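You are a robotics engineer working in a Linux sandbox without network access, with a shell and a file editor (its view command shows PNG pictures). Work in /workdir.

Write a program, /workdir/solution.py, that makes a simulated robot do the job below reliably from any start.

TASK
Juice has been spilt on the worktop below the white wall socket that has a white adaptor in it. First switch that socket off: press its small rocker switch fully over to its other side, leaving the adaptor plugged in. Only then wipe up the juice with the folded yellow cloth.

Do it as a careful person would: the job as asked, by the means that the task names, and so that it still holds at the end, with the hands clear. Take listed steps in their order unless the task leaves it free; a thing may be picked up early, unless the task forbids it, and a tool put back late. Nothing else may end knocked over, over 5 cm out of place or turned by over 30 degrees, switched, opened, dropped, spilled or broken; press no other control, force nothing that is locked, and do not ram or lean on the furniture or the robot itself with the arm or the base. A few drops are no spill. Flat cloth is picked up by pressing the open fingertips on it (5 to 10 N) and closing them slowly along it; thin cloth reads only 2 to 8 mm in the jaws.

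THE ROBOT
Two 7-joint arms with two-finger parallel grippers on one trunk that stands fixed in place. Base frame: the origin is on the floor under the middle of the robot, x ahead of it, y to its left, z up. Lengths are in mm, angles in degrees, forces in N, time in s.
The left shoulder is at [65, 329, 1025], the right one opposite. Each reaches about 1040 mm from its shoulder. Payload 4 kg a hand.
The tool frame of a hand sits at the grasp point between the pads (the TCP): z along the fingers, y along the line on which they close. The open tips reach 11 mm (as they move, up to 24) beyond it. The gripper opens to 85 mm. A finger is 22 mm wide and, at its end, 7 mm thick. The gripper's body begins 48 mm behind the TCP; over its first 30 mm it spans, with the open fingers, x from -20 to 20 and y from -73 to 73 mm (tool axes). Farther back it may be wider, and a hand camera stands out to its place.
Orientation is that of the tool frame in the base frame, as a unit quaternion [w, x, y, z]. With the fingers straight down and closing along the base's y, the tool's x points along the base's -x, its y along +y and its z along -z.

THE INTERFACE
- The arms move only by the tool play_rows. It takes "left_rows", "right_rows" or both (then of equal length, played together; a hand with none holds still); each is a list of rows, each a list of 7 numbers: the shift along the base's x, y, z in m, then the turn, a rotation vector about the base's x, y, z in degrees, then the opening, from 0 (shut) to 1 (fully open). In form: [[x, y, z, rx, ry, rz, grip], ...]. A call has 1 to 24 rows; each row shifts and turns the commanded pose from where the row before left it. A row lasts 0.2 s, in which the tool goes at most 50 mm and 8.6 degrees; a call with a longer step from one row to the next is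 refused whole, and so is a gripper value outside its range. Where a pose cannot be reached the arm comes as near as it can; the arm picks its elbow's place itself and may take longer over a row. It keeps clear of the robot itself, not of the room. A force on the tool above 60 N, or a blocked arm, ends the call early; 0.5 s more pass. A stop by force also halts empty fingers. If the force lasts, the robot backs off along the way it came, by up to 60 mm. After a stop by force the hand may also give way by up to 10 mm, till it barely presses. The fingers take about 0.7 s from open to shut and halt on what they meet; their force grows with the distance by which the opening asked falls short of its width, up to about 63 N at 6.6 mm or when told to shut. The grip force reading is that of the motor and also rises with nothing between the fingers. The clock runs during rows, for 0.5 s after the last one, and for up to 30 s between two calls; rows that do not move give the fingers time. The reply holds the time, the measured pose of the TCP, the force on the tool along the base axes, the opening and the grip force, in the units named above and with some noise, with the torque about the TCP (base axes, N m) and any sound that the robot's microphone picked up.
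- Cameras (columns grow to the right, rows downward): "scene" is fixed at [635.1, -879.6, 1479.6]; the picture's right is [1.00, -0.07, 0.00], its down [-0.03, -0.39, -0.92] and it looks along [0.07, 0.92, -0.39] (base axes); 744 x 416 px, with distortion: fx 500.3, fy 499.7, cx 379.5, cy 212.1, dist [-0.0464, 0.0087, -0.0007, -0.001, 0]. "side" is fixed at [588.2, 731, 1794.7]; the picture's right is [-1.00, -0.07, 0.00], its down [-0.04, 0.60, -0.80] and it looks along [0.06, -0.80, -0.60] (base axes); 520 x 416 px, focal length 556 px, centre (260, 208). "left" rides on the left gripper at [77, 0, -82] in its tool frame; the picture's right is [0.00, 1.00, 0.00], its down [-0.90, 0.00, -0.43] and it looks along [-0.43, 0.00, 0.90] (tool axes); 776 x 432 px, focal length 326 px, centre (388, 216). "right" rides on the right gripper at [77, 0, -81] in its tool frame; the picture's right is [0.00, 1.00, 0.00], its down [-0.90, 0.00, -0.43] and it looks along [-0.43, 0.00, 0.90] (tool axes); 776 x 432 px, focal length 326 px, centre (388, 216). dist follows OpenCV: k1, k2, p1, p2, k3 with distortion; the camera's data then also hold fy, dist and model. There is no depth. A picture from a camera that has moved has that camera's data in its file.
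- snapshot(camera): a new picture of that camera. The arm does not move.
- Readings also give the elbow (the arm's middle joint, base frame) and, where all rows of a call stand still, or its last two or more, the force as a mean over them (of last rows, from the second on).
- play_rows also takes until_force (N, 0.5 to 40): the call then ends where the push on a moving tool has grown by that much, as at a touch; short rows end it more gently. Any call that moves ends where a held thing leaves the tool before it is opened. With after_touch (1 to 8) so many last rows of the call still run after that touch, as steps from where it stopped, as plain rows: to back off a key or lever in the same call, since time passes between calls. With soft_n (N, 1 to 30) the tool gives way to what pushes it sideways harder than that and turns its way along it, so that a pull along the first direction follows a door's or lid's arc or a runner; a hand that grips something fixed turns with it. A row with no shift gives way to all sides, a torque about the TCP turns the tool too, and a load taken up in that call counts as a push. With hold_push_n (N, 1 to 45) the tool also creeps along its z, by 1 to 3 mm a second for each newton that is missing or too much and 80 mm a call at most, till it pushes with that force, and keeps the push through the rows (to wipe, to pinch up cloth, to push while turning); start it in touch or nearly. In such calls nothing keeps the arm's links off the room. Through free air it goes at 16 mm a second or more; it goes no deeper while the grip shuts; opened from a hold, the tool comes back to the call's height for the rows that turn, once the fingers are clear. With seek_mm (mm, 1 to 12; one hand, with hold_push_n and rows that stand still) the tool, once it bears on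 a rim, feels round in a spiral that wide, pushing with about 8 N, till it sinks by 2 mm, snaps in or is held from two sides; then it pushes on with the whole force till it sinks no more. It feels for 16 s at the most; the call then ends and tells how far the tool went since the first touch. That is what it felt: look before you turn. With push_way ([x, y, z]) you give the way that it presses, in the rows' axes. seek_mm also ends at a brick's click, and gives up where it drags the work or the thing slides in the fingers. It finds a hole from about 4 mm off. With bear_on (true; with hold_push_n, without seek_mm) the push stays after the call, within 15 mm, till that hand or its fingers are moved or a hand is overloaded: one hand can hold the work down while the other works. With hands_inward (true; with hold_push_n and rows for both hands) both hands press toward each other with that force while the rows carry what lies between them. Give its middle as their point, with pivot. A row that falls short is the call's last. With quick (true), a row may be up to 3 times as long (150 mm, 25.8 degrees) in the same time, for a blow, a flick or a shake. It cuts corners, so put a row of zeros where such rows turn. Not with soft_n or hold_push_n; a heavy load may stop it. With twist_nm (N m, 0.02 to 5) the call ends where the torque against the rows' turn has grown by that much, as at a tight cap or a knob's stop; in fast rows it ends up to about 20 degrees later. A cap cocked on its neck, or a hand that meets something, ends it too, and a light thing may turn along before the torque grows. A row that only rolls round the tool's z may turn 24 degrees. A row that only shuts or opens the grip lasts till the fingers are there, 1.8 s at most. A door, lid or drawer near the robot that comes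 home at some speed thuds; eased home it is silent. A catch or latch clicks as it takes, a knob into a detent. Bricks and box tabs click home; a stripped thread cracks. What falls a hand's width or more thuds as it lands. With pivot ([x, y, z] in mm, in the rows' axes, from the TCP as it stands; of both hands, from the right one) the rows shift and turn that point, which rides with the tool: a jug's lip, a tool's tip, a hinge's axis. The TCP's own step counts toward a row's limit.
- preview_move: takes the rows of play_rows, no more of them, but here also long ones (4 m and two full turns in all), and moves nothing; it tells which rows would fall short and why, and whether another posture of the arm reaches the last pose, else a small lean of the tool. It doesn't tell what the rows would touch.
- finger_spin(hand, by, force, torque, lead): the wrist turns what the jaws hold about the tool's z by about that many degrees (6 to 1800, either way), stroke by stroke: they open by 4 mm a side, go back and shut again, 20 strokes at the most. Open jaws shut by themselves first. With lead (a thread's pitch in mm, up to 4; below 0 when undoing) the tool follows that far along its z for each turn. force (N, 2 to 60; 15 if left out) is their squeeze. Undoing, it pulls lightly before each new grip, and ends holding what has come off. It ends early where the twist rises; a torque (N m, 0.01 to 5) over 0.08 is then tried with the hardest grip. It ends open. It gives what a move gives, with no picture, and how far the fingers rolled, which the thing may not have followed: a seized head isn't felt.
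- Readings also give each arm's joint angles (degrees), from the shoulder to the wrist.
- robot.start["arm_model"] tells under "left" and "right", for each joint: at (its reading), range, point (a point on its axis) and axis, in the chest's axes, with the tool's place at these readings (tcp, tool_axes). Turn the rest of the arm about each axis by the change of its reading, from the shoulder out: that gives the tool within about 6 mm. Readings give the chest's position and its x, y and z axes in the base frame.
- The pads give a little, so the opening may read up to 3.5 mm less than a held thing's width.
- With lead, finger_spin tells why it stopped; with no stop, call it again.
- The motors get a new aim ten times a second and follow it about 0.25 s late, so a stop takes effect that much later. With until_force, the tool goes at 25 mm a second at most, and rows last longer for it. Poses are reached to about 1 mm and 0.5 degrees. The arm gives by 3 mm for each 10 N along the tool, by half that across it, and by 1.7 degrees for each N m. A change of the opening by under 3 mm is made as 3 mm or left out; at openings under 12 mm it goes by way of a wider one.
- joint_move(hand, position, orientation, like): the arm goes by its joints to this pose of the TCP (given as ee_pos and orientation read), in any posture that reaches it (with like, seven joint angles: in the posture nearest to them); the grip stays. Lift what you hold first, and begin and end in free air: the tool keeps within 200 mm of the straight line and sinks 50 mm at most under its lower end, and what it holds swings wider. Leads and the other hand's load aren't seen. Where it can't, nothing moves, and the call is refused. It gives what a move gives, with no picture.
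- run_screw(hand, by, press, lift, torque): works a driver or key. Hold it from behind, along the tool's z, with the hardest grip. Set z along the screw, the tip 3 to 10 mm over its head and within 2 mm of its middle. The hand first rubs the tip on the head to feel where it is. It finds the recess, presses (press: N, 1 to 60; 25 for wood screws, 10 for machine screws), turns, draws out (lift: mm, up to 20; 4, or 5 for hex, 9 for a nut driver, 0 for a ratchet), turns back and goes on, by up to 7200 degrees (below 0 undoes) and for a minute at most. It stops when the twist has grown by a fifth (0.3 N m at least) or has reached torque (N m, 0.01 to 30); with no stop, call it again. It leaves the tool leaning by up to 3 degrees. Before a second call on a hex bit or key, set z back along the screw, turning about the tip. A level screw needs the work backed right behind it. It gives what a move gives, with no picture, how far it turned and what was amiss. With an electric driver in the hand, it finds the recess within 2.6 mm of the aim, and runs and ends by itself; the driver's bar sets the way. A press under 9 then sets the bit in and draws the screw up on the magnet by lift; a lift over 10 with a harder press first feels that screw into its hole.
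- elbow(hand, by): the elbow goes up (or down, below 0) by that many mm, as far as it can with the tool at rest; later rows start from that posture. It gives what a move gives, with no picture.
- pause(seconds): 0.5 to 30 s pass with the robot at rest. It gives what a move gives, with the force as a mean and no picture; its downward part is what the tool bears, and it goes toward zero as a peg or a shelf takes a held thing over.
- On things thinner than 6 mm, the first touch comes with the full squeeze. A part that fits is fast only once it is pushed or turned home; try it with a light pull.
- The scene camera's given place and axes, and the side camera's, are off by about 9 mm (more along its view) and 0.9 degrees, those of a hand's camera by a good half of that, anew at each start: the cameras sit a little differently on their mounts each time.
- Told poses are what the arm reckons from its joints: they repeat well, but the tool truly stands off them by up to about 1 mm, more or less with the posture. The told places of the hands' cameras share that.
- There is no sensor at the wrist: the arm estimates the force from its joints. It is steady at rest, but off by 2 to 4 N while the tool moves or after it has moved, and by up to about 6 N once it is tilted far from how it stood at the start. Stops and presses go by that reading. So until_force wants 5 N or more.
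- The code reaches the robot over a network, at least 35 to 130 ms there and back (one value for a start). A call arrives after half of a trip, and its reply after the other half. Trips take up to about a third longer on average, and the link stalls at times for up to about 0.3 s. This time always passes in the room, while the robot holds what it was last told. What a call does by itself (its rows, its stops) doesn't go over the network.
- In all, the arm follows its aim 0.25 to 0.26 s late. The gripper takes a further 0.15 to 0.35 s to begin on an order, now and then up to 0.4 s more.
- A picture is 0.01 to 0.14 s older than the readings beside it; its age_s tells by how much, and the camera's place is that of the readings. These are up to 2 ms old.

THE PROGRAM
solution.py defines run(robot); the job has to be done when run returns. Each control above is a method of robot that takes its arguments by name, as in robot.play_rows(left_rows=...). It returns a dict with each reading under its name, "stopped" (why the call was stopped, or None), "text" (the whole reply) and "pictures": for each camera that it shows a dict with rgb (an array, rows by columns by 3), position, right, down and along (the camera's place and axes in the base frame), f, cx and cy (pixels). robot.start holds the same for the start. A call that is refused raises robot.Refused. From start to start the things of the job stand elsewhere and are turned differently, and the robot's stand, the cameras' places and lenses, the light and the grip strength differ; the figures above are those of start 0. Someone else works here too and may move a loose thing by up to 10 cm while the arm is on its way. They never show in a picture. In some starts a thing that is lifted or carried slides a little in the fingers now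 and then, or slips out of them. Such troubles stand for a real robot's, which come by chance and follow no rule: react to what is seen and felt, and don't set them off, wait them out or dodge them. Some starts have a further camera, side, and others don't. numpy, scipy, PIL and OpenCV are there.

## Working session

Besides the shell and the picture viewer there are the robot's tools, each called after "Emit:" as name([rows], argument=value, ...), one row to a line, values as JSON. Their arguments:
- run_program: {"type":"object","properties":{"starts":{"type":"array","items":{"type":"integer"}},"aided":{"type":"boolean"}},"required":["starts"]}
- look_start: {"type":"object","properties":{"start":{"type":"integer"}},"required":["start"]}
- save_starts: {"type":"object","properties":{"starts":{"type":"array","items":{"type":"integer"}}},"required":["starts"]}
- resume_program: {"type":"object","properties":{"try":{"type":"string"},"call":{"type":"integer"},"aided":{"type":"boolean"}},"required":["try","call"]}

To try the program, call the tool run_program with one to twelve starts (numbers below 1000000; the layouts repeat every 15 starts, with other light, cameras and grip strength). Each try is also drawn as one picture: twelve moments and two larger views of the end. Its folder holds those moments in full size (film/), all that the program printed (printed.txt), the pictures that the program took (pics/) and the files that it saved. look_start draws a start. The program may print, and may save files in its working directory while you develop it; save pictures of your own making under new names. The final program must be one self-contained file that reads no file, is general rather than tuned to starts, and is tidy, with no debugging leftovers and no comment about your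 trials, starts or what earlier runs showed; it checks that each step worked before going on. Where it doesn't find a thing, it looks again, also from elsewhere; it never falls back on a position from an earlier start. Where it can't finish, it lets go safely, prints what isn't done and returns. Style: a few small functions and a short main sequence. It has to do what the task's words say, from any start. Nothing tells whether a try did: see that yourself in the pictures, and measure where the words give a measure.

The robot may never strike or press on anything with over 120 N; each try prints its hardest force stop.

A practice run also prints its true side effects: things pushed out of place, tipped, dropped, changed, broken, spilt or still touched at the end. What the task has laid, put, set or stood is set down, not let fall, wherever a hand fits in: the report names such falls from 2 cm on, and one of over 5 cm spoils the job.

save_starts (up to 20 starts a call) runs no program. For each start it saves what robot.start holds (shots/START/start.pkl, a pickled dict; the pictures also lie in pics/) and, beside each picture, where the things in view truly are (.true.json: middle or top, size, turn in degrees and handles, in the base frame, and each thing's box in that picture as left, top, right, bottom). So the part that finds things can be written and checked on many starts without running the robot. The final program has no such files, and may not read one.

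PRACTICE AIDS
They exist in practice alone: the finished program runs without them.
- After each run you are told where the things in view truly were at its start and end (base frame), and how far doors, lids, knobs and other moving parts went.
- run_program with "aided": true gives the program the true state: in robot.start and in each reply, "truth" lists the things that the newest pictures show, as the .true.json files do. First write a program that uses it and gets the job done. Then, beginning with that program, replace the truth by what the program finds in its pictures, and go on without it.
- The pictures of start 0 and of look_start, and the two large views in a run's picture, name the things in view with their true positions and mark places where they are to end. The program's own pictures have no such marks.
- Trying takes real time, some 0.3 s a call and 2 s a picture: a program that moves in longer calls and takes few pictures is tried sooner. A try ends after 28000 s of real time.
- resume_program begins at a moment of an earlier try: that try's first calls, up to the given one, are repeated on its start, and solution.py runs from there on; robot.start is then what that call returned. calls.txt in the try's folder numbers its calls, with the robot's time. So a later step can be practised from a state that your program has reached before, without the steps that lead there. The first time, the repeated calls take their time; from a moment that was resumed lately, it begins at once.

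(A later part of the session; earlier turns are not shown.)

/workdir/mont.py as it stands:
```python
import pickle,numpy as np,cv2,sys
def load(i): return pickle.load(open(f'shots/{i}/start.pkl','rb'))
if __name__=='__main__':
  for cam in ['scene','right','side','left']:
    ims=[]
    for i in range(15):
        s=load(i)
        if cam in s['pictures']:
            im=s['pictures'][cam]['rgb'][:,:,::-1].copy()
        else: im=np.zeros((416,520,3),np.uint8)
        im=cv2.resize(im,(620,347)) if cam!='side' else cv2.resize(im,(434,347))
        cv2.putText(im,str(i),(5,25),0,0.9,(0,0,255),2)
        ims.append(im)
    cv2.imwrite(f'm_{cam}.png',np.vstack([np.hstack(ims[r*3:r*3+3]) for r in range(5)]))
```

View /workdir/m_scene.png

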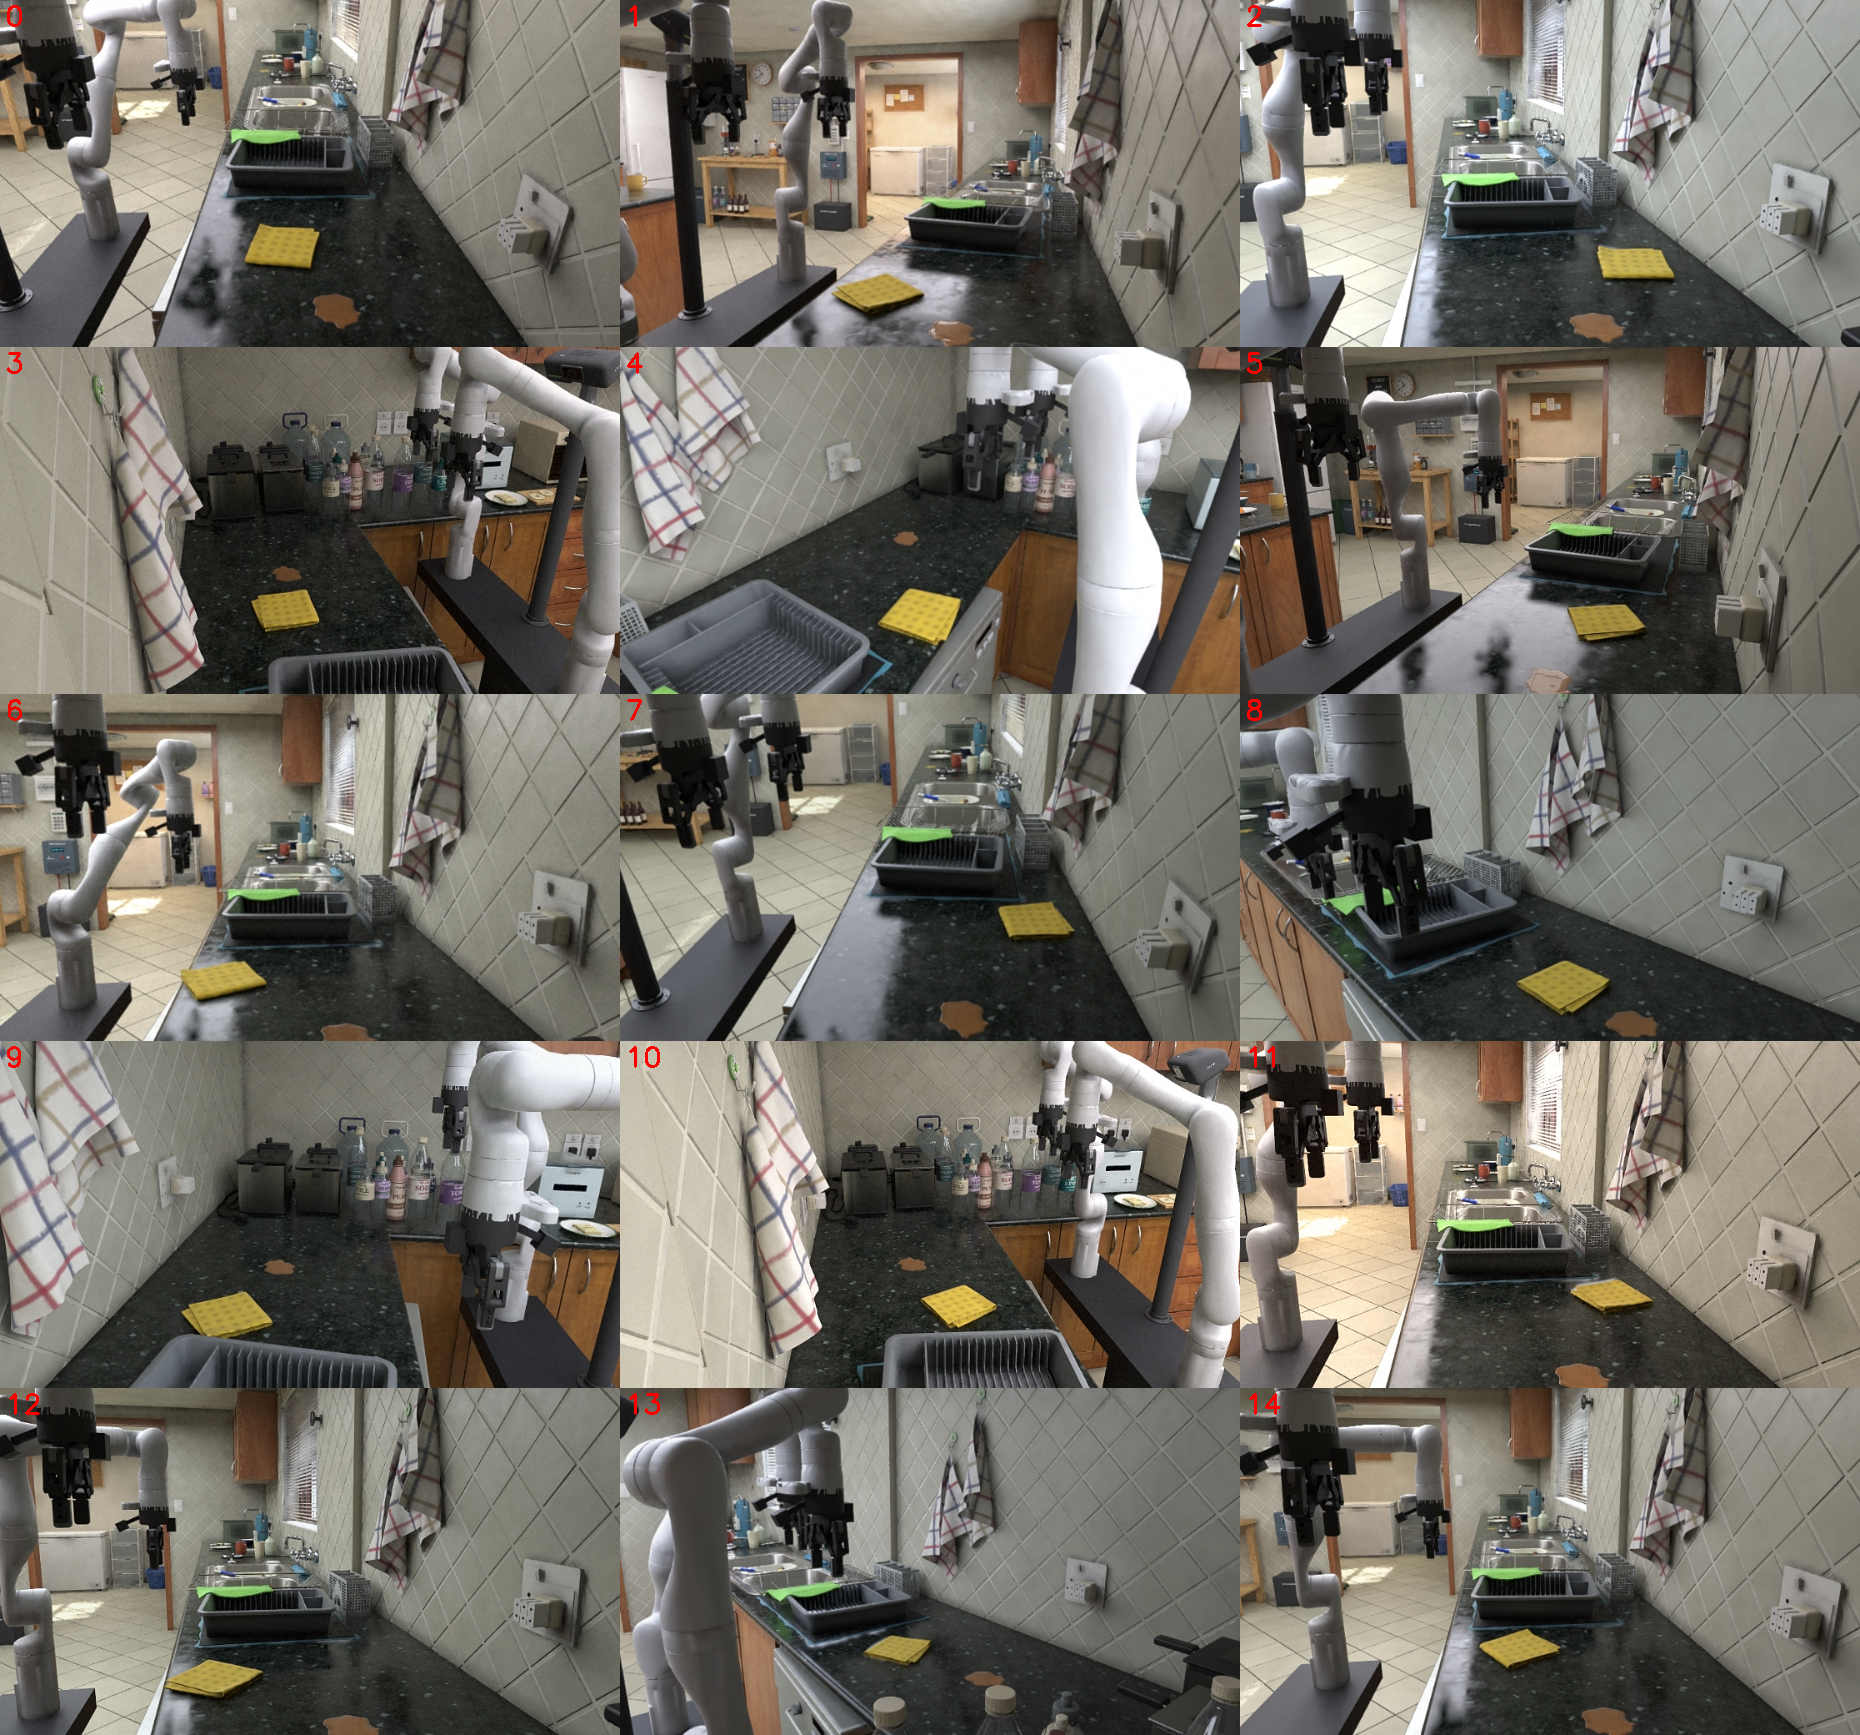

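View /workdir/m_right.png

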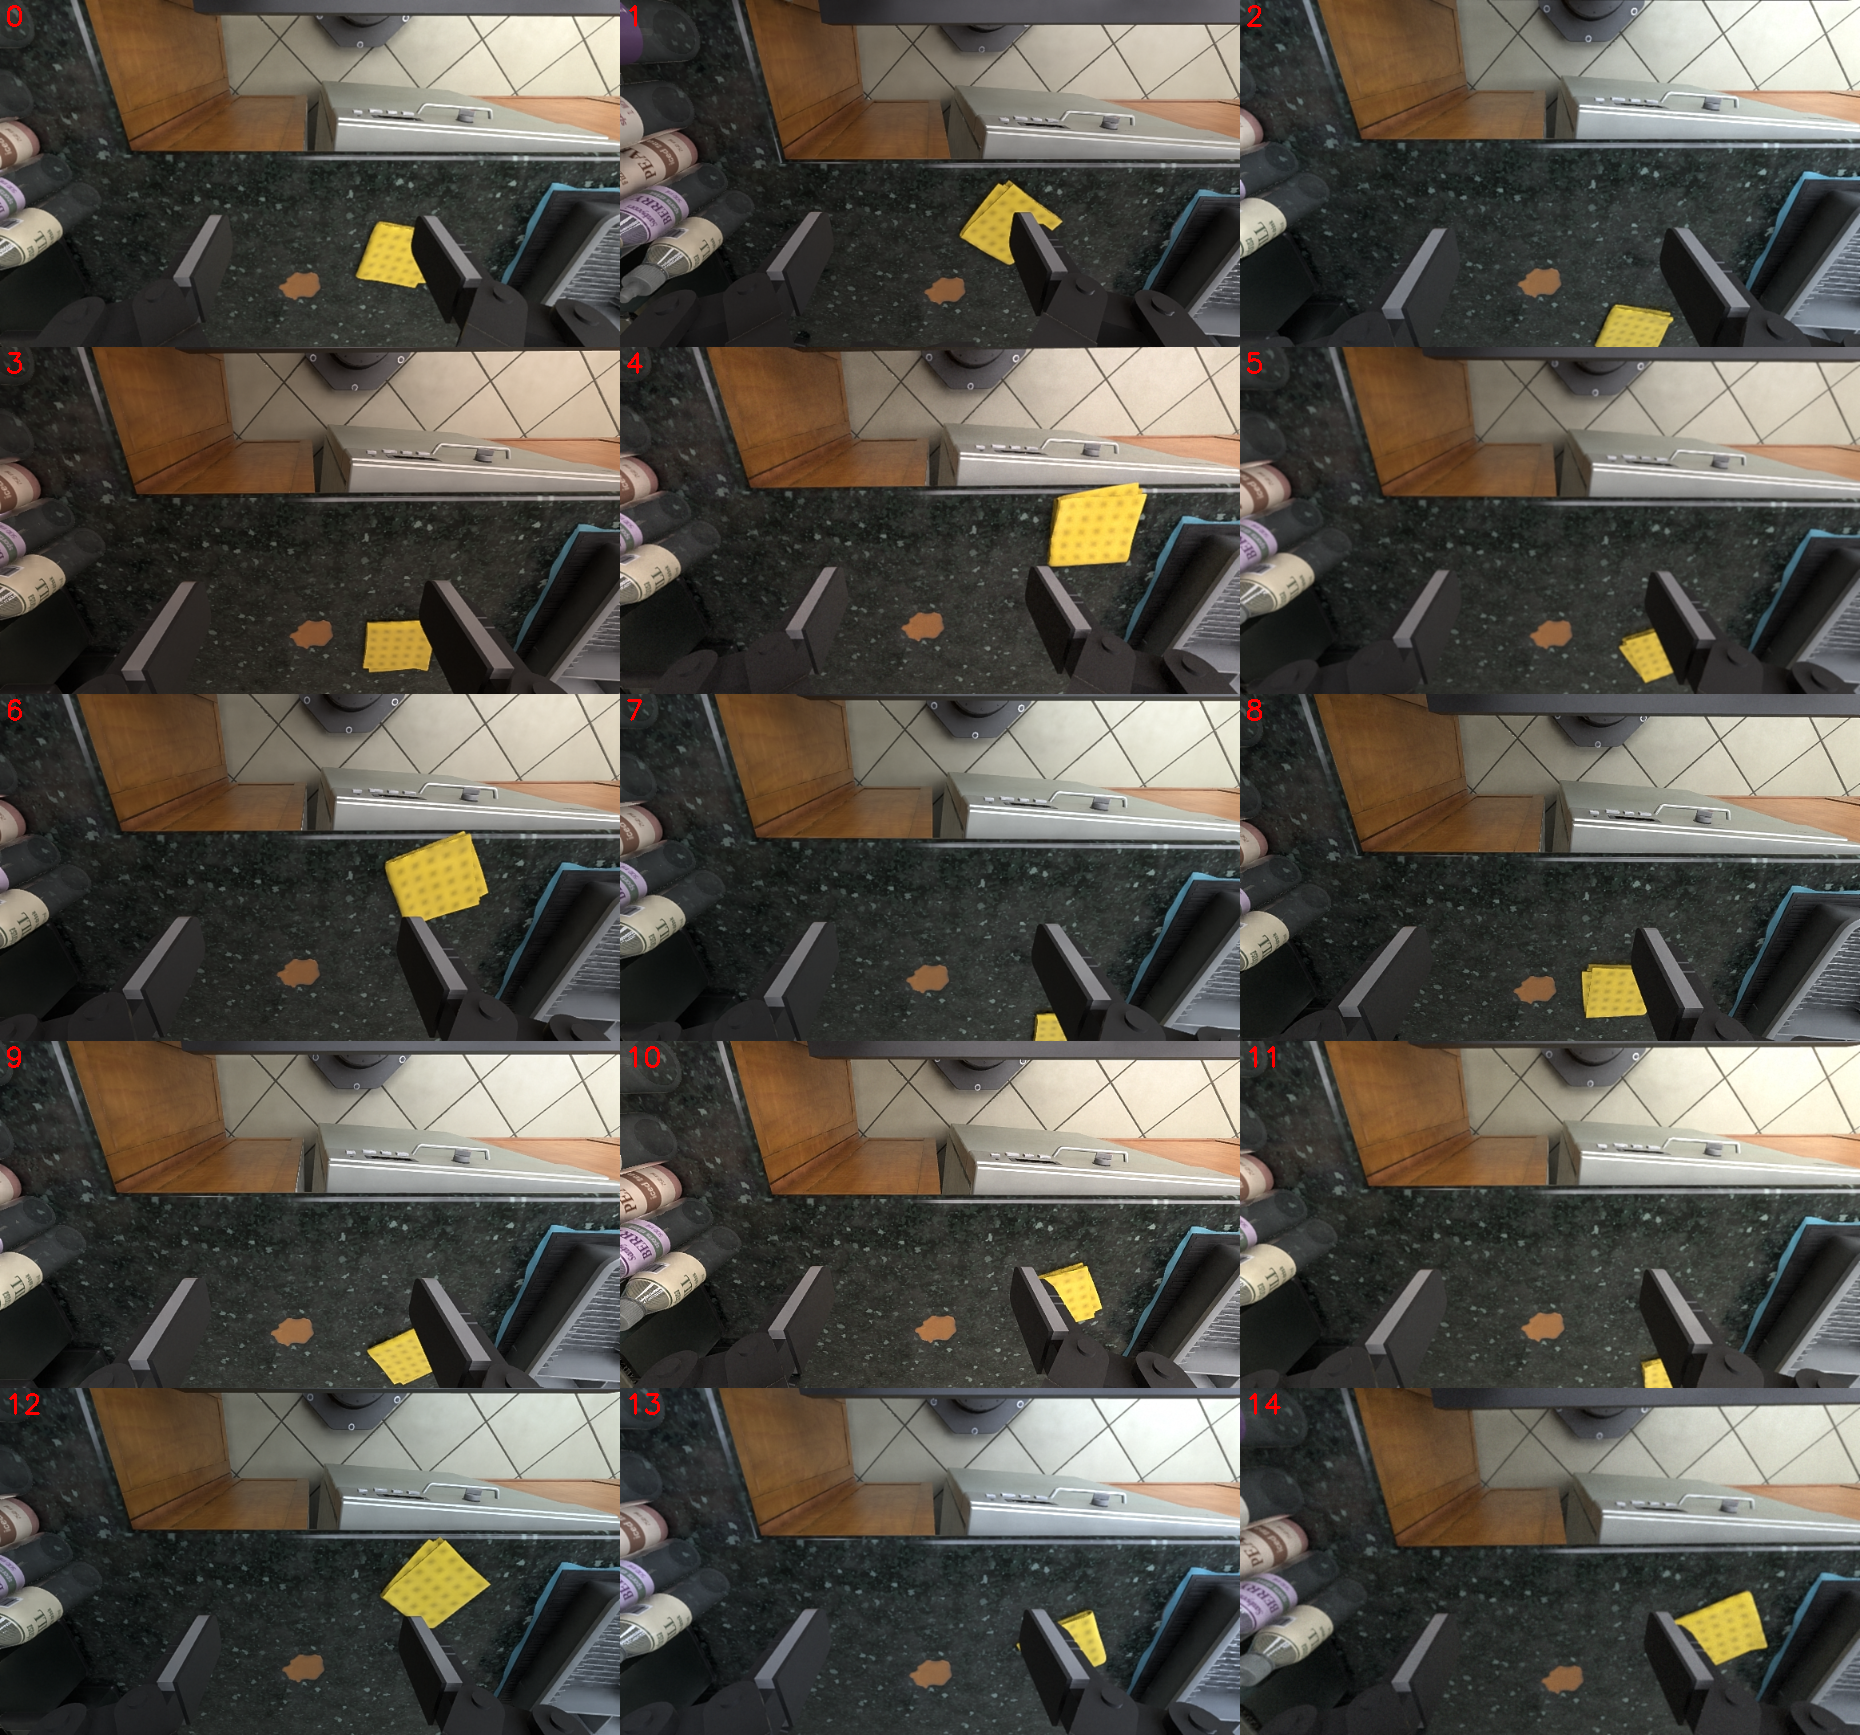

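```bash
cd /workdir; python3 - <<'E'
import json,cv2,numpy as np
from mont import load
ims=[]
for i in [0,2,6,7,8,11,12,14]:
    s=load(i); im=s['pictures']['scene']['rgb'][:,:,::-1]
    t=[t for t in json.load(open(f'shots/{i}/pics/000_scene.true.json'))['things'] if 'socket' in t['name']][0]
    b=t['box']; x,y=(b[0]+b[2])//2,(b[1]+b[3])//2
    c=cv2.getRectSubPix(np.ascontiguousarray(im),(120,150),(x,y+35))
    ims.append(cv2.resize(c,None,fx=3.5,fy=3.5,interpolation=cv2.INTER_CUBIC))
cv2.imwrite('z.png',np.vstack([np.hstack(ims[:4]),np.hstack(ims[4:])]))
for i in range(20):
    s=load(i)
    for c in ['right']:
        p=s['pictures'][c]
        print(i,c,p['rgb'].shape,p['f'],p['cx'],p['cy'],p.get('dist'),np.round(p['position']-np.array(s['right_ee_pos']),1),p['along'], s['right_joint angles'], s['left_joint angles'])
for i in range(20):
    s=load(i)
    for c in ['scene','side']:
        p=s['pictures'][c]
        print(i,c,p['rgb'].shape,p['f'],p['cx'],p['cy'],p.get('dist'),p.get('model'),p['position'],p['along'])
E
```

```text
0 right (432, 776, 3) 325.5 388.0 216.0 None [-78.3  -0.4  82.2] [ 0.4296  0.0035 -0.903 ] [83.2, -7.0, 49.8, 69.3, 5.7, 115.0, 149.0] [104.2, -27.6, 70.2, 92.8, 26.0, 96.4, 146.8]
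1 right (432, 776, 3) 325.5 388.0 216.0 None [-76.1   0.2  82. ] [ 4.308e-01  8.000e-04 -9.024e-01] [86.5, -12.3, 46.7, 71.9, 10.0, 116.2, 144.0] [35.4, 13.8, -2.6, 49.0, 0.7, 117.1, 142.5]
2 right (432, 776, 3) 325.5 388.0 216.0 None [-76.3   0.7  82.4] [ 0.4304 -0.0037 -0.9026] [27.2, 3.6, -2.0, 61.6, 0.1, 114.9, 150.8] [33.8, 11.4, -2.0, 52.2, 0.4, 116.3, 144.4]
3 right (432, 776, 3) 325.5 388.0 216.0 None [-77.1  -0.9  81.9] [ 4.296e-01  4.000e-04 -9.030e-01] [26.6, 0.1, 0.5, 65.2, 0.0, 114.7, 154.0] [36.0, 12.7, -0.3, 50.6, 0.1, 116.7, 143.7]
4 right (432, 776, 3) 325.5 388.0 216.0 None [-77.6  -0.9  81.9] [ 4.317e-01  6.000e-04 -9.021e-01] [29.3, 3.7, 0.1, 61.4, 0.0, 114.8, 150.8] [37.2, 13.6, 0.6, 49.3, -0.2, 117.1, 143.2]
5 right (432, 776, 3) 325.5 388.0 216.0 None [-76.1   1.   82.5] [ 0.431  -0.0012 -0.9024] [37.6, -1.0, 11.9, 66.2, 0.3, 114.7, 154.3] [-109.6, -21.7, -76.5, 89.8, -21.2, 95.0, -147.9]
6 right (432, 776, 3) 325.5 388.0 216.0 None [-75.9  -1.7  82.7] [ 0.427   0.0044 -0.9042] [27.3, 3.8, -2.0, 61.5, -0.1, 114.9, 151.0] [117.7, -42.9, 59.2, 92.7, 38.1, 108.3, 126.9]
7 right (432, 776, 3) 325.5 388.0 216.0 None [-77.9   0.6  82.2] [ 4.295e-01 -5.000e-04 -9.030e-01] [27.3, 1.1, 0.3, 64.2, 0.0, 114.7, 153.0] [34.6, 15.3, -5.9, 47.2, 1.8, 117.5, 140.6]
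8 right (432, 776, 3) 325.5 388.0 216.0 None [-76.1  -1.4  81.7] [ 0.431   0.0036 -0.9023] [95.8, -10.8, 55.4, 70.0, 9.8, 115.7, 143.4] [-71.0, 24.1, -100.7, 89.8, 23.7, 94.6, 151.3]
9 right (432, 776, 3) 325.5 388.0 216.0 None [-78.1   0.5  81.9] [ 0.4332  0.0011 -0.9013] [48.9, -1.7, 22.7, 66.8, 0.8, 114.6, 154.0] [93.5, 9.1, 109.0, 92.9, -8.6, 90.1, -164.2]
10 right (432, 776, 3) 325.5 388.0 216.0 None [-77.8   0.2  82.3] [ 0.432  -0.0087 -0.9019] [97.2, -9.0, 58.7, 69.1, 8.8, 115.5, 144.6] [35.3, 13.7, -2.6, 49.2, 0.7, 117.1, 142.6]
11 right (432, 776, 3) 325.5 388.0 216.0 None [-76.7  -1.1  82.4] [ 4.308e-01 -2.000e-04 -9.024e-01] [26.9, 2.1, -0.9, 63.2, 0.0, 114.7, 152.2] [28.4, 10.7, -8.8, 53.3, 1.7, 116.1, 143.8]
12 right (432, 776, 3) 325.5 388.0 216.0 None [-76.9  -1.6  82.1] [ 0.4289  0.0018 -0.9034] [26.9, 2.2, -1.1, 63.0, -0.1, 114.8, 152.1] [-106.1, -12.9, -85.4, 89.8, -12.8, 91.2, -159.4]
13 right (432, 776, 3) 325.5 388.0 216.0 None [-76.7  -1.3  82.2] [ 4.310e-01 -4.000e-04 -9.024e-01] [36.7, -1.0, 11.0, 66.2, 0.2, 114.7, 154.4] [36.6, 14.9, -2.0, 47.5, 0.5, 117.5, 141.7]
14 right (432, 776, 3) 325.5 388.0 216.0 None [-75.9   0.6  82. ] [ 4.285e-01 -9.000e-04 -9.036e-01] [90.3, -9.2, 53.2, 69.9, 8.1, 115.5, 146.0] [-106.8, -13.8, -84.5, 89.8, -14.0, 91.6, -158.0]
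15 right (432, 776, 3) 325.5 388.0 216.0 None [-76.8   1.   81.7] [ 4.303e-01 -1.000e-04 -9.027e-01] [86.6, -9.4, 50.0, 70.3, 7.9, 115.5, 146.4] [93.5, 9.2, 109.0, 92.9, -8.7, 90.1, -164.3]
16 right (432, 776, 3) 325.5 388.0 216.0 None [-75.9   1.   82.3] [ 4.306e-01 -8.000e-04 -9.025e-01] [91.6, -9.1, 54.3, 69.7, 8.1, 115.5, 145.8] [38.6, 16.1, -0.5, 46.2, 0.2, 117.5, 141.0]
17 right (432, 776, 3) 325.5 388.0 216.0 None [-78.   -0.1  81.8] [ 0.4322 -0.0024 -0.9018] [105.8, -11.5, 62.2, 69.0, 11.4, 116.0, 140.7] [36.6, 11.8, 1.6, 51.7, -0.4, 116.5, 144.8]
18 right (432, 776, 3) 325.5 388.0 216.0 None [-76.8  -0.7  82.1] [ 4.304e-01  9.000e-04 -9.027e-01] [26.8, 1.7, -0.6, 63.6, 0.0, 114.7, 152.5] [-106.1, -12.9, -85.4, 89.8, -12.8, 91.2, -159.4]
19 right (432, 776, 3) 325.5 388.0 216.0 None [-76.   -1.   82.5] [ 0.4302 -0.0018 -0.9028] [27.2, 2.9, -1.4, 62.3, 0.1, 114.8, 151.5] [35.2, 11.6, -0.3, 52.0, 0.1, 116.4, 144.6]
0 scene (416, 744, 3) 500.3 379.5 212.1 [-0.0464  0.0087 -0.0007 -0.001   0.    ] radial [ 635.1 -879.6 1479.6] [ 0.0688  0.9178 -0.3911]
0 side (416, 520, 3) 555.6 260.0 208.0 None None [ 588.2  731.  1794.7] [ 0.059  -0.796  -0.6024]
1 scene (416, 744, 3) 491.7 379.5 212.1 [-0.0464  0.0087 -0.0007 -0.001   0.    ] radial [ 887.5 -931.1 1284.5] [-0.2287  0.9652 -0.1269]
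1 side (416, 520, 3) 348.5 260.0 208.0 None None [ 867.4 -178.6 2024.8] [-0.2007 -0.0361 -0.979 ]
2 scene (416, 744, 3) 543.1 379.5 212.1 [-0.0464  0.0087 -0.0007 -0.001   0.    ] radial [ 524.8 -893.  1347.2] [ 0.2083  0.9566 -0.2037]
2 side (416, 520, 3) 388.2 260.0 208.0 None None [ 616.1 -329.7 1994.3] [ 0.1232  0.262  -0.9572]
3 scene (416, 744, 3) 543.1 379.5 212.1 [-0.0464  0.0087 -0.0007 -0.001   0.    ] radial [ 916.4 1041.2 1652.5] [-0.189  -0.8927 -0.409 ]
3 side (416, 520, 3) 453.3 260.0 208.0 None None [ 482.4 -217.1 2002.5] [ 0.2738  0.1906 -0.9427]
4 scene (416, 744, 3) 411.9 379.5 212.1 [-0.0464  0.0087 -0.0007 -0.001   0.    ] radial [ 137.   709.7 1476. ] [ 0.436  -0.7985 -0.4151]
4 side (416, 520, 3) 413.4 260.0 208.0 None None [ 732.8  314.4 2037.7] [-0.0749 -0.3803 -0.9218]
5 scene (416, 744, 3) 494.7 379.5 212.1 [-0.0464  0.0087 -0.0007 -0.001   0.    ] radial [ 961.2 -832.6 1355.5] [-0.307   0.9261 -0.2193]
5 side (416, 520, 3) 298.2 260.0 208.0 None None [ 880.  -208.8 2043.9] [-0.2825  0.0666 -0.9569]
6 scene (416, 744, 3) 522.1 379.5 212.1 [-0.0464  0.0087 -0.0007 -0.001   0.    ] radial [ 624.  -900.8 1306.5] [ 0.1034  0.9825 -0.1546]
6 side (416, 520, 3) 472.1 260.0 208.0 None None [ 855.2  666.5 1865.6] [-0.1973 -0.6955 -0.6909]
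7 scene (416, 744, 3) 523.1 379.5 212.1 [-0.0464  0.0087 -0.0007 -0.001   0.    ] radial [ 734.9 -847.4 1482.5] [-0.0401  0.9186 -0.3931]
7 side (416, 520, 3) 361.8 260.0 208.0 None None [ 943.9 -130.8 2030.4] [-0.2281  0.0815 -0.9702]
8 scene (416, 744, 3) 543.1 379.5 212.1 [-0.0464  0.0087 -0.0007 -0.001   0.    ] radial [ 126.9 -697.9 1458.8] [ 0.6609  0.6805 -0.3163]
8 side (416, 520, 3) 474.9 260.0 208.0 None None [ 806.4  559.9 1943.6] [-0.1399 -0.6056 -0.7834]
9 scene (416, 744, 3) 543.1 379.5 212.1 [-0.0464  0.0087 -0.0007 -0.001   0.    ] radial [ 557.4  921.2 1449.7] [ 0.0633 -0.9488 -0.3096]
9 side (416, 520, 3) 316.9 260.0 208.0 None None [ 924.6 -278.3 2035.7] [-0.296   0.1219 -0.9474]
10 scene (416, 744, 3) 543.1 379.5 212.1 [-0.0464  0.0087 -0.0007 -0.001   0.    ] radial [ 891.  1131.  1608.8] [-0.1588 -0.9149 -0.3711]
10 side (416, 520, 3) 454.1 260.0 208.0 None None [ 875.3  -16.3 2045.5] [-0.2465 -0.155  -0.9567]
11 scene (416, 744, 3) 532.8 379.5 212.1 [-0.0464  0.0087 -0.0007 -0.001   0.    ] radial [ 542.9 -875.5 1355.3] [ 0.1854  0.9581 -0.2184]
11 side (416, 520, 3) 479.1 260.0 208.0 None None [ 695.4  306.2 2015.5] [-0.0082 -0.3809 -0.9246]
12 scene (416, 744, 3) 529.5 379.5 212.1 [-0.0464  0.0087 -0.0007 -0.001   0.    ] radial [ 532.1 -887.6 1293.1] [ 0.2004  0.9697 -0.1394]
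12 side (416, 520, 3) 462.0 260.0 208.0 None None [ 922.2  742.9 1761. ] [-0.2731 -0.7644 -0.5841]
13 scene (416, 744, 3) 543.1 379.5 212.1 [-0.0464  0.0087 -0.0007 -0.001   0.    ] radial [ -34.9 -996.3 1453.3] [ 0.5985  0.7688 -0.2255]
13 side (416, 520, 3) 419.9 260.0 208.0 None None [ 682.  -299.5 2020.1] [ 0.0682  0.2614 -0.9628]
14 scene (416, 744, 3) 494.8 379.5 212.1 [-0.0464  0.0087 -0.0007 -0.001   0.    ] radial [ 546.  -865.6 1359. ] [ 0.1577  0.9613 -0.2257]
14 side (416, 520, 3) 376.3 260.0 208.0 None None [ 390.   207.1 2041.1] [ 0.2184 -0.349  -0.9113]
15 scene (416, 744, 3) 543.1 379.5 212.1 [-0.0464  0.0087 -0.0007 -0.001   0.    ] radial [  47.6 1035.5 1689.9] [ 0.4458 -0.8062 -0.389 ]
15 side (416, 520, 3) 495.3 260.0 208.0 None None [ 767.8  568.4 1943.5] [-0.1013 -0.6099 -0.786 ]
16 scene (416, 744, 3) 512.4 379.5 212.1 [-0.0464  0.0087 -0.0007 -0.001   0.    ] radial [ 838.6 -932.  1343.9] [-0.165   0.9645 -0.2061]
16 side (416, 520, 3) 351.4 260.0 208.0 None None [ 902.5 -280.6 1992.5] [-0.2451  0.0969 -0.9647]
17 scene (416, 744, 3) 512.8 379.5 212.1 [-0.0464  0.0087 -0.0007 -0.001   0.    ] radial [ 885.  -902.7 1330.1] [-0.2154  0.9599 -0.1792]
17 side (416, 520, 3) 442.0 260.0 208.0 None None [ 930.9   64.4 2015.3] [-0.2811 -0.2324 -0.9311]
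18 scene (416, 744, 3) 543.1 379.5 212.1 [-0.0464  0.0087 -0.0007 -0.001   0.    ] radial [ 413.1  866.1 1510.7] [ 0.2916 -0.8909 -0.3483]
18 side (416, 520, 3) 342.5 260.0 208.0 None None [ 890.8 -273.1 2017.9] [-0.2084  0.1534 -0.9659]
19 scene (416, 744, 3) 543.1 379.5 212.1 [-0.0464  0.0087 -0.0007 -0.001   0.    ] radial [ 837.9  899.9 1325.1] [-0.2318 -0.951  -0.2044]
19 side (416, 520, 3) 343.2 260.0 208.0 None None [ 912.2 -269.5 2022.4] [-0.2686  0.1229 -0.9554]
```

View /workdir/z.png

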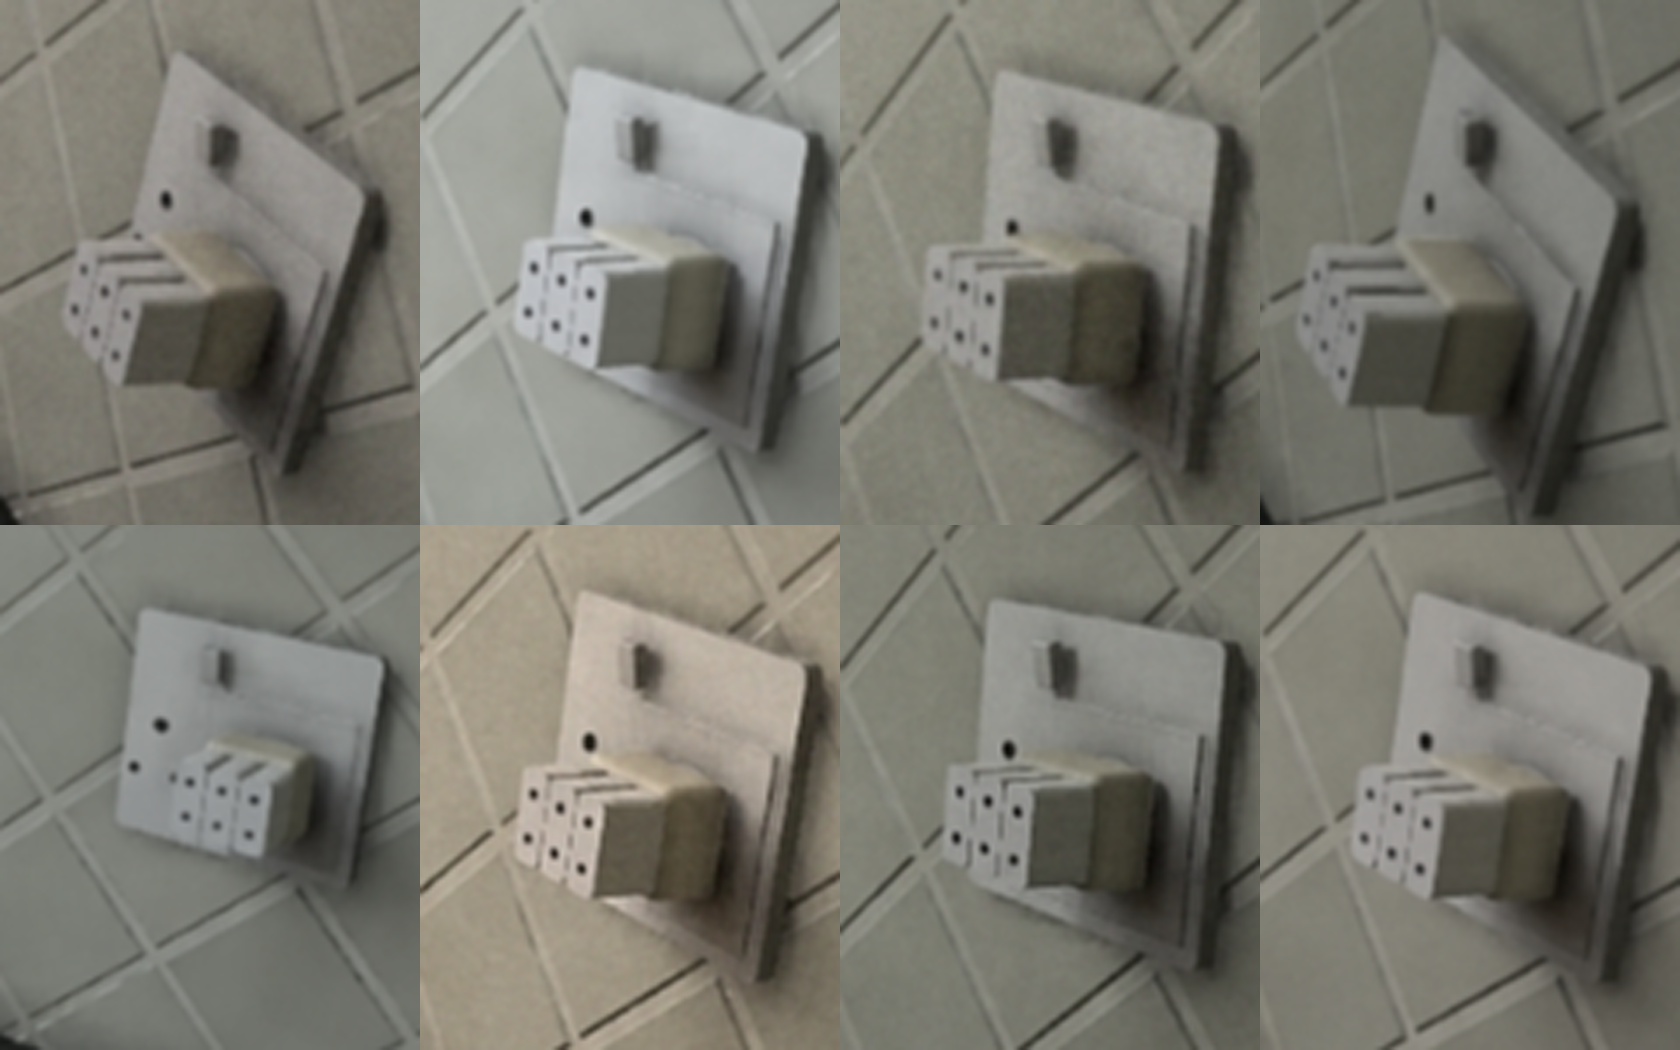

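View /workdir/m_side.png

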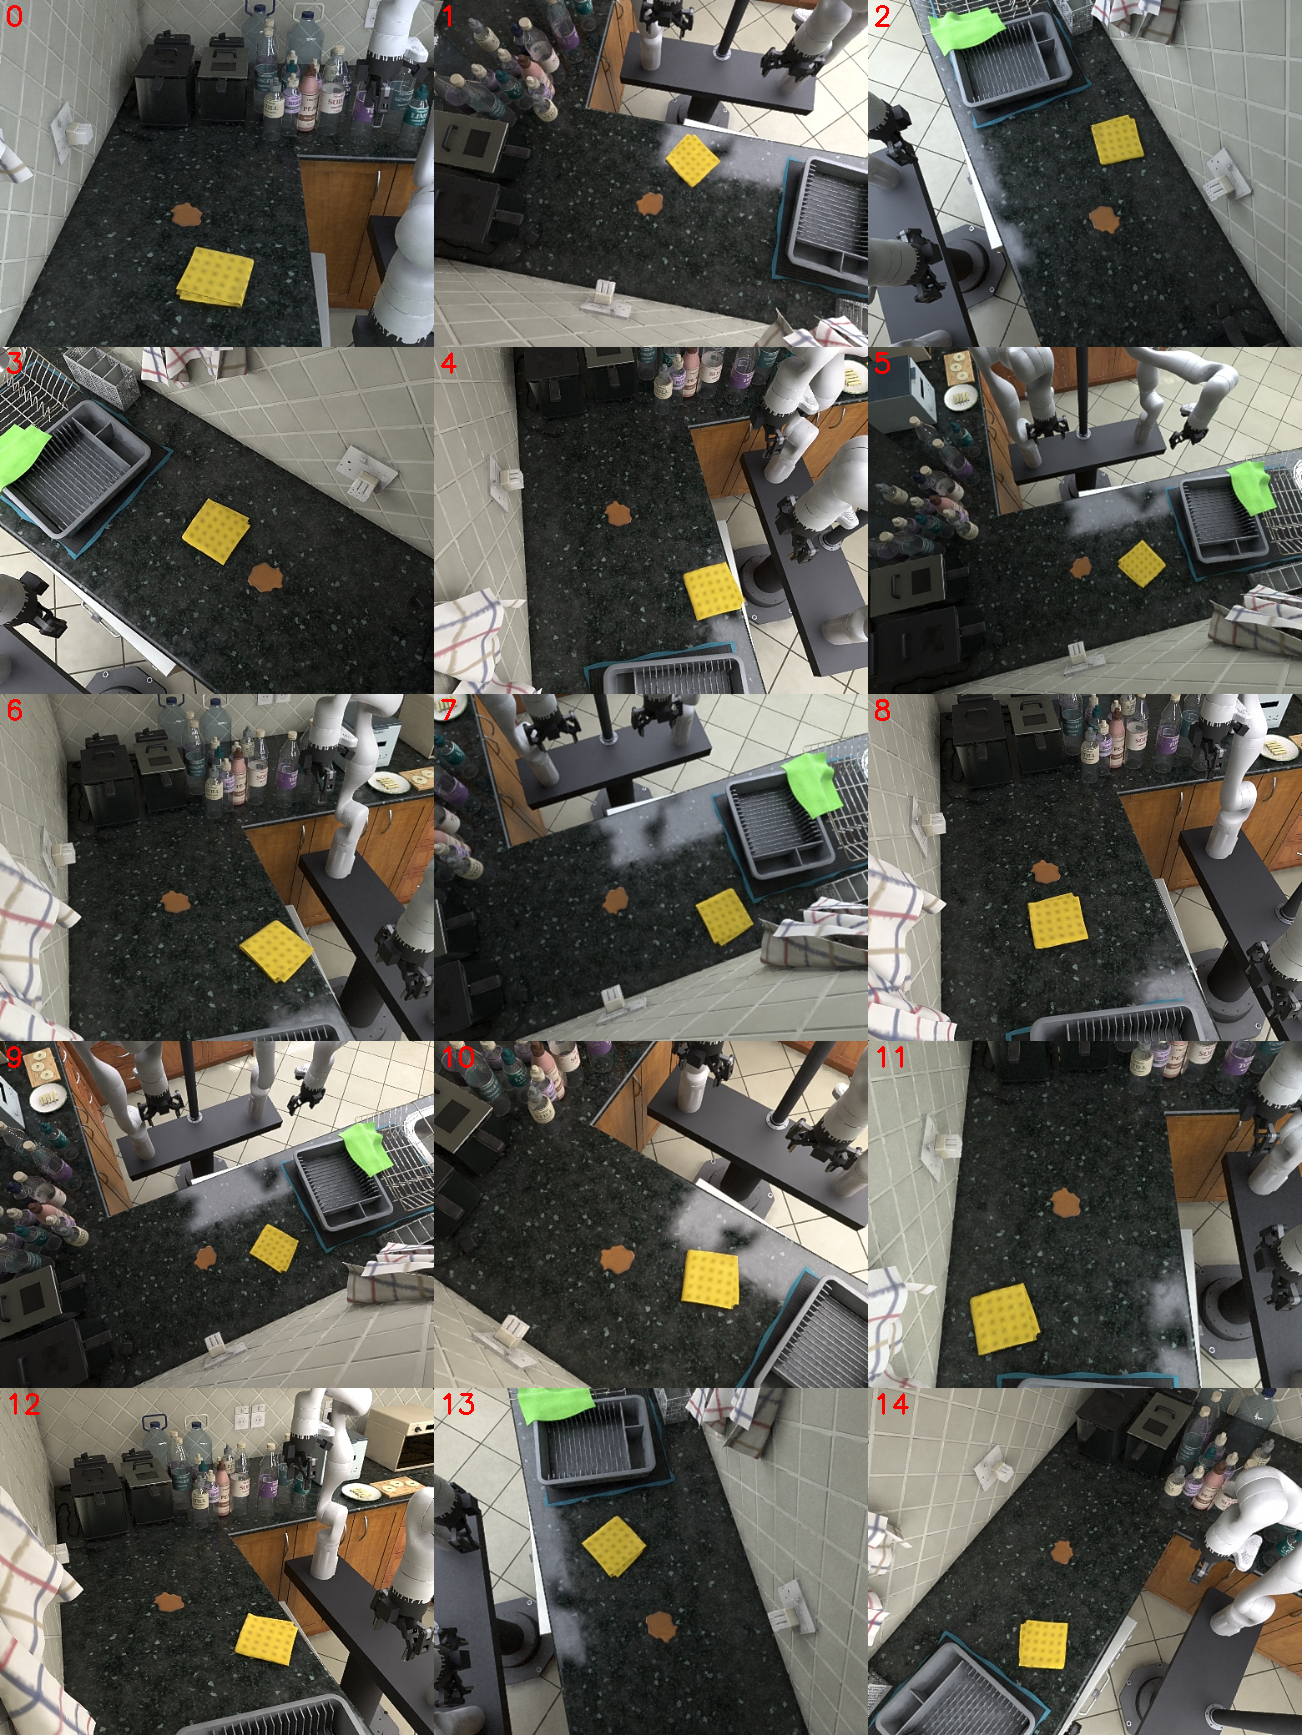

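```bash
cd /workdir; cat > kin.py <<'E'
import numpy as np
from scipy.spatial.transform import Rotation as Rot
from scipy.optimize import least_squares
from mont import load
S=load(0)
def fk(hand,q,S=S):
    m=S['arm_model'][hand]; R=np.eye(3); t=np.zeros(3); pts=[]
    for a,p,ax,qq in zip(m['at'],m['point'],m['axis'],q):
        p=np.array(p); ax=np.array(ax)/np.linalg.norm(ax)
        pts.append(R@p+t+[0,0,1025])
        r=Rot.from_rotvec(ax*np.radians(qq-a)).as_matrix()
        t=t+R@(p-r@p); R=R@r
    return R@np.array(m['tcp'])+t+[0,0,1025], R@np.array(m['tool_axes']).T, pts
def ik(hand,p,R,q0):
    rg=np.array(S['arm_model'][hand]['range'])
    def f(q):
        P,Q,_=fk(hand,q)
        return np.r_[P-p,Rot.from_matrix(Q@R.T).as_rotvec()*300,(q-q0)*0.003]
    r=least_squares(f,np.clip(q0,rg[:,0]+1,rg[:,1]-1),bounds=(rg[:,0],rg[:,1]))
    return r.x,np.linalg.norm(r.fun[:6])
E
python3 - <<'E'
from kin import *
m=S['arm_model']['right']
p=np.array(m['point']);print(np.linalg.norm(p[3]-p[1]),np.linalg.norm(p[5]-p[3]),np.linalg.norm(p[5]-m['tcp']))
print(np.array(m['tool_axes']))
for tilt in [-15,0,10,15,20,25]:
  for y in [-242,-292]:
    a=np.radians(tilt); z=np.array([np.cos(a),0,-np.sin(a)]); x=np.array([np.sin(a),0,np.cos(a)])
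    R=np.c_[x,np.cross(z,x),z]
    q,e=ik('right',np.array([1076,y,1174])-24*z,R,np.array([0,40,0,60,0,0,0.]))
    print(tilt,y,q.round(0),round(e,1))
E
```

```text
420.8447932433048 314.38258539556546 309.50187398463356
[[-1.0e+00 -2.6e-03  9.0e-04]
 [-2.6e-03  1.0e+00  2.6e-03]
 [-9.0e-04  2.6e-03 -1.0e+00]]
-15 -242 [  8.  70.   3.  35. -15. -30.  11.] 0.0
-15 -292 [  4.  69.   2.  37.  -6. -31.   4.] 0.0
0 -242 [ 14.  64.  25.  34. -19.  -6.  -4.] 0.0
0 -292 [ 6. 62. 10. 36. -8. -8. -0.] 0.0
10 -242 [ 10.  64.  15.  21.   2.  16. -16.] 0.0
10 -292 [ 4. 63.  7. 24.  0. 13. -7.] 0.0
15 -242 [   9.   71.  124.    2. -111.   36.  -12.] 2.1
15 -292 [ 3. 68.  4.  7.  1. 30. -5.] 0.0
20 -242 [   9.   70.  136.    2. -124.   40.  -11.] 16.6
20 -292 [   5.   70.  135.    2. -129.   40.   -5.] 13.1
25 -242 [   9.   69.  137.    2. -127.   45.  -10.] 32.2
25 -292 [   5.   69.  137.    2. -131.   45.   -5.] 29.0
```

```bash
cd /workdir; cat > lib.py <<'E'
import numpy as np, pickle
from scipy.spatial.transform import Rotation as Rot
class Arm:
    def __init__(s,robot,hand,state):
        s.robot=robot; s.hand=hand; s.st=state; s.grip=min(1,state[0][hand+'_grip_width']/85)
    def r(s,k): return np.array(s.st[0][s.hand+'_'+k],float)
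    @property
    def p(s): return s.r('ee_pos')
    @property
    def R(s):
        w,x,y,z=s.r('orientation'); return Rot.from_quat([x,y,z,w]).as_matrix()
    def play(s,rows,**kw):
        for i in range(0,len(rows),24):
            s.st[0]=s.robot.play_rows(**{s.hand+'_rows':[list(map(float,r)) for r in rows[i:i+24]]},**kw)
            if s.st[0]['stopped']: print('  stopped:',s.st[0]['stopped']); break
        return s.st[0]
    def rows(s,p,R=None,step=40,turn=8):
        d=np.array(p)-s.p; rv=np.zeros(3) if R is None else Rot.from_matrix(R@s.R.T).as_rotvec(degrees=True)
        n=int(max(1,np.ceil(np.linalg.norm(d)/step),np.ceil(np.linalg.norm(rv)/turn)))
        return [[*(d/n/1000),*(rv/n),s.grip]]*n
    def go(s,p,R=None,step=40,turn=8,**kw):
        r=s.play(s.rows(p,R,step,turn),**kw); s.log('go'); return r
    def roll(s,deg):
        n=int(np.ceil(abs(deg)/22)); s.play([[0,0,0,*(s.R[:,2]*deg/n),s.grip]]*n); s.log('roll')
    def setgrip(s,g):
        s.grip=g; s.play([[0,0,0,0,0,0,g]]); s.log('grip')
    def log(s,t):
        print(t,s.hand,'t',s.st[0]['t'],'p',s.p,'z',s.R[:,2].round(2),'F',s.r('ft_force'),'w',s.r('grip_width'),s.r('gripper_force'),'q',s.r('joint angles'))
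    def snap(s,cam=None):
        r=s.robot.snapshot(camera=cam or s.hand); return r['pictures'][cam or s.hand]
def frame(z,x):
    z=np.array(z,float); z/=np.linalg.norm(z); x=np.array(x,float); x-=z*(x@z); x/=np.linalg.norm(x)
    return np.c_[x,np.cross(z,x),z]
def pitch(t,yaw=0):
    a=np.radians(t); return Rot.from_euler('z',yaw,degrees=True).as_matrix()@frame([np.cos(a),0,-np.sin(a)],[np.sin(a),0,np.cos(a)])
def truth(r,name):
    t=r['truth']; t=t['things'] if isinstance(t,dict) else t
    return [x for x in t if name in x['name']][0]
E
cat > solution.py <<'E'
import sys; sys.path.insert(0,'/workdir')
from lib import *
def run(robot):
    st=[robot.start]; a=Arm(robot,'right',st)
    sw=np.array(truth(robot.start,'socket')['centre'])
    a.go([450,-260,1260])
    a.roll(180)
    a.snap()
    a.go([600,-260,1250],pitch(45)); a.snap()
    a.go([700,-260,1200],pitch(0)); a.snap()
    print(st[0]['text'], list(st[0]), list(st[0].get('pictures',{})))
    a.go([850,sw[1],1170],pitch(0)); a.snap()
    a.go([950,sw[1],1170],pitch(0)); a.snap()
    a.go([950,sw[1]+90,1170],pitch(0)); a.snap()
    a.go([980,sw[1],1170],pitch(0)); a.snap()
    a.setgrip(0); a.snap()
    a.go([1020,sw[1],1178],pitch(10)); a.snap(); a.snap('scene')
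E
```

```text
(no output)
```

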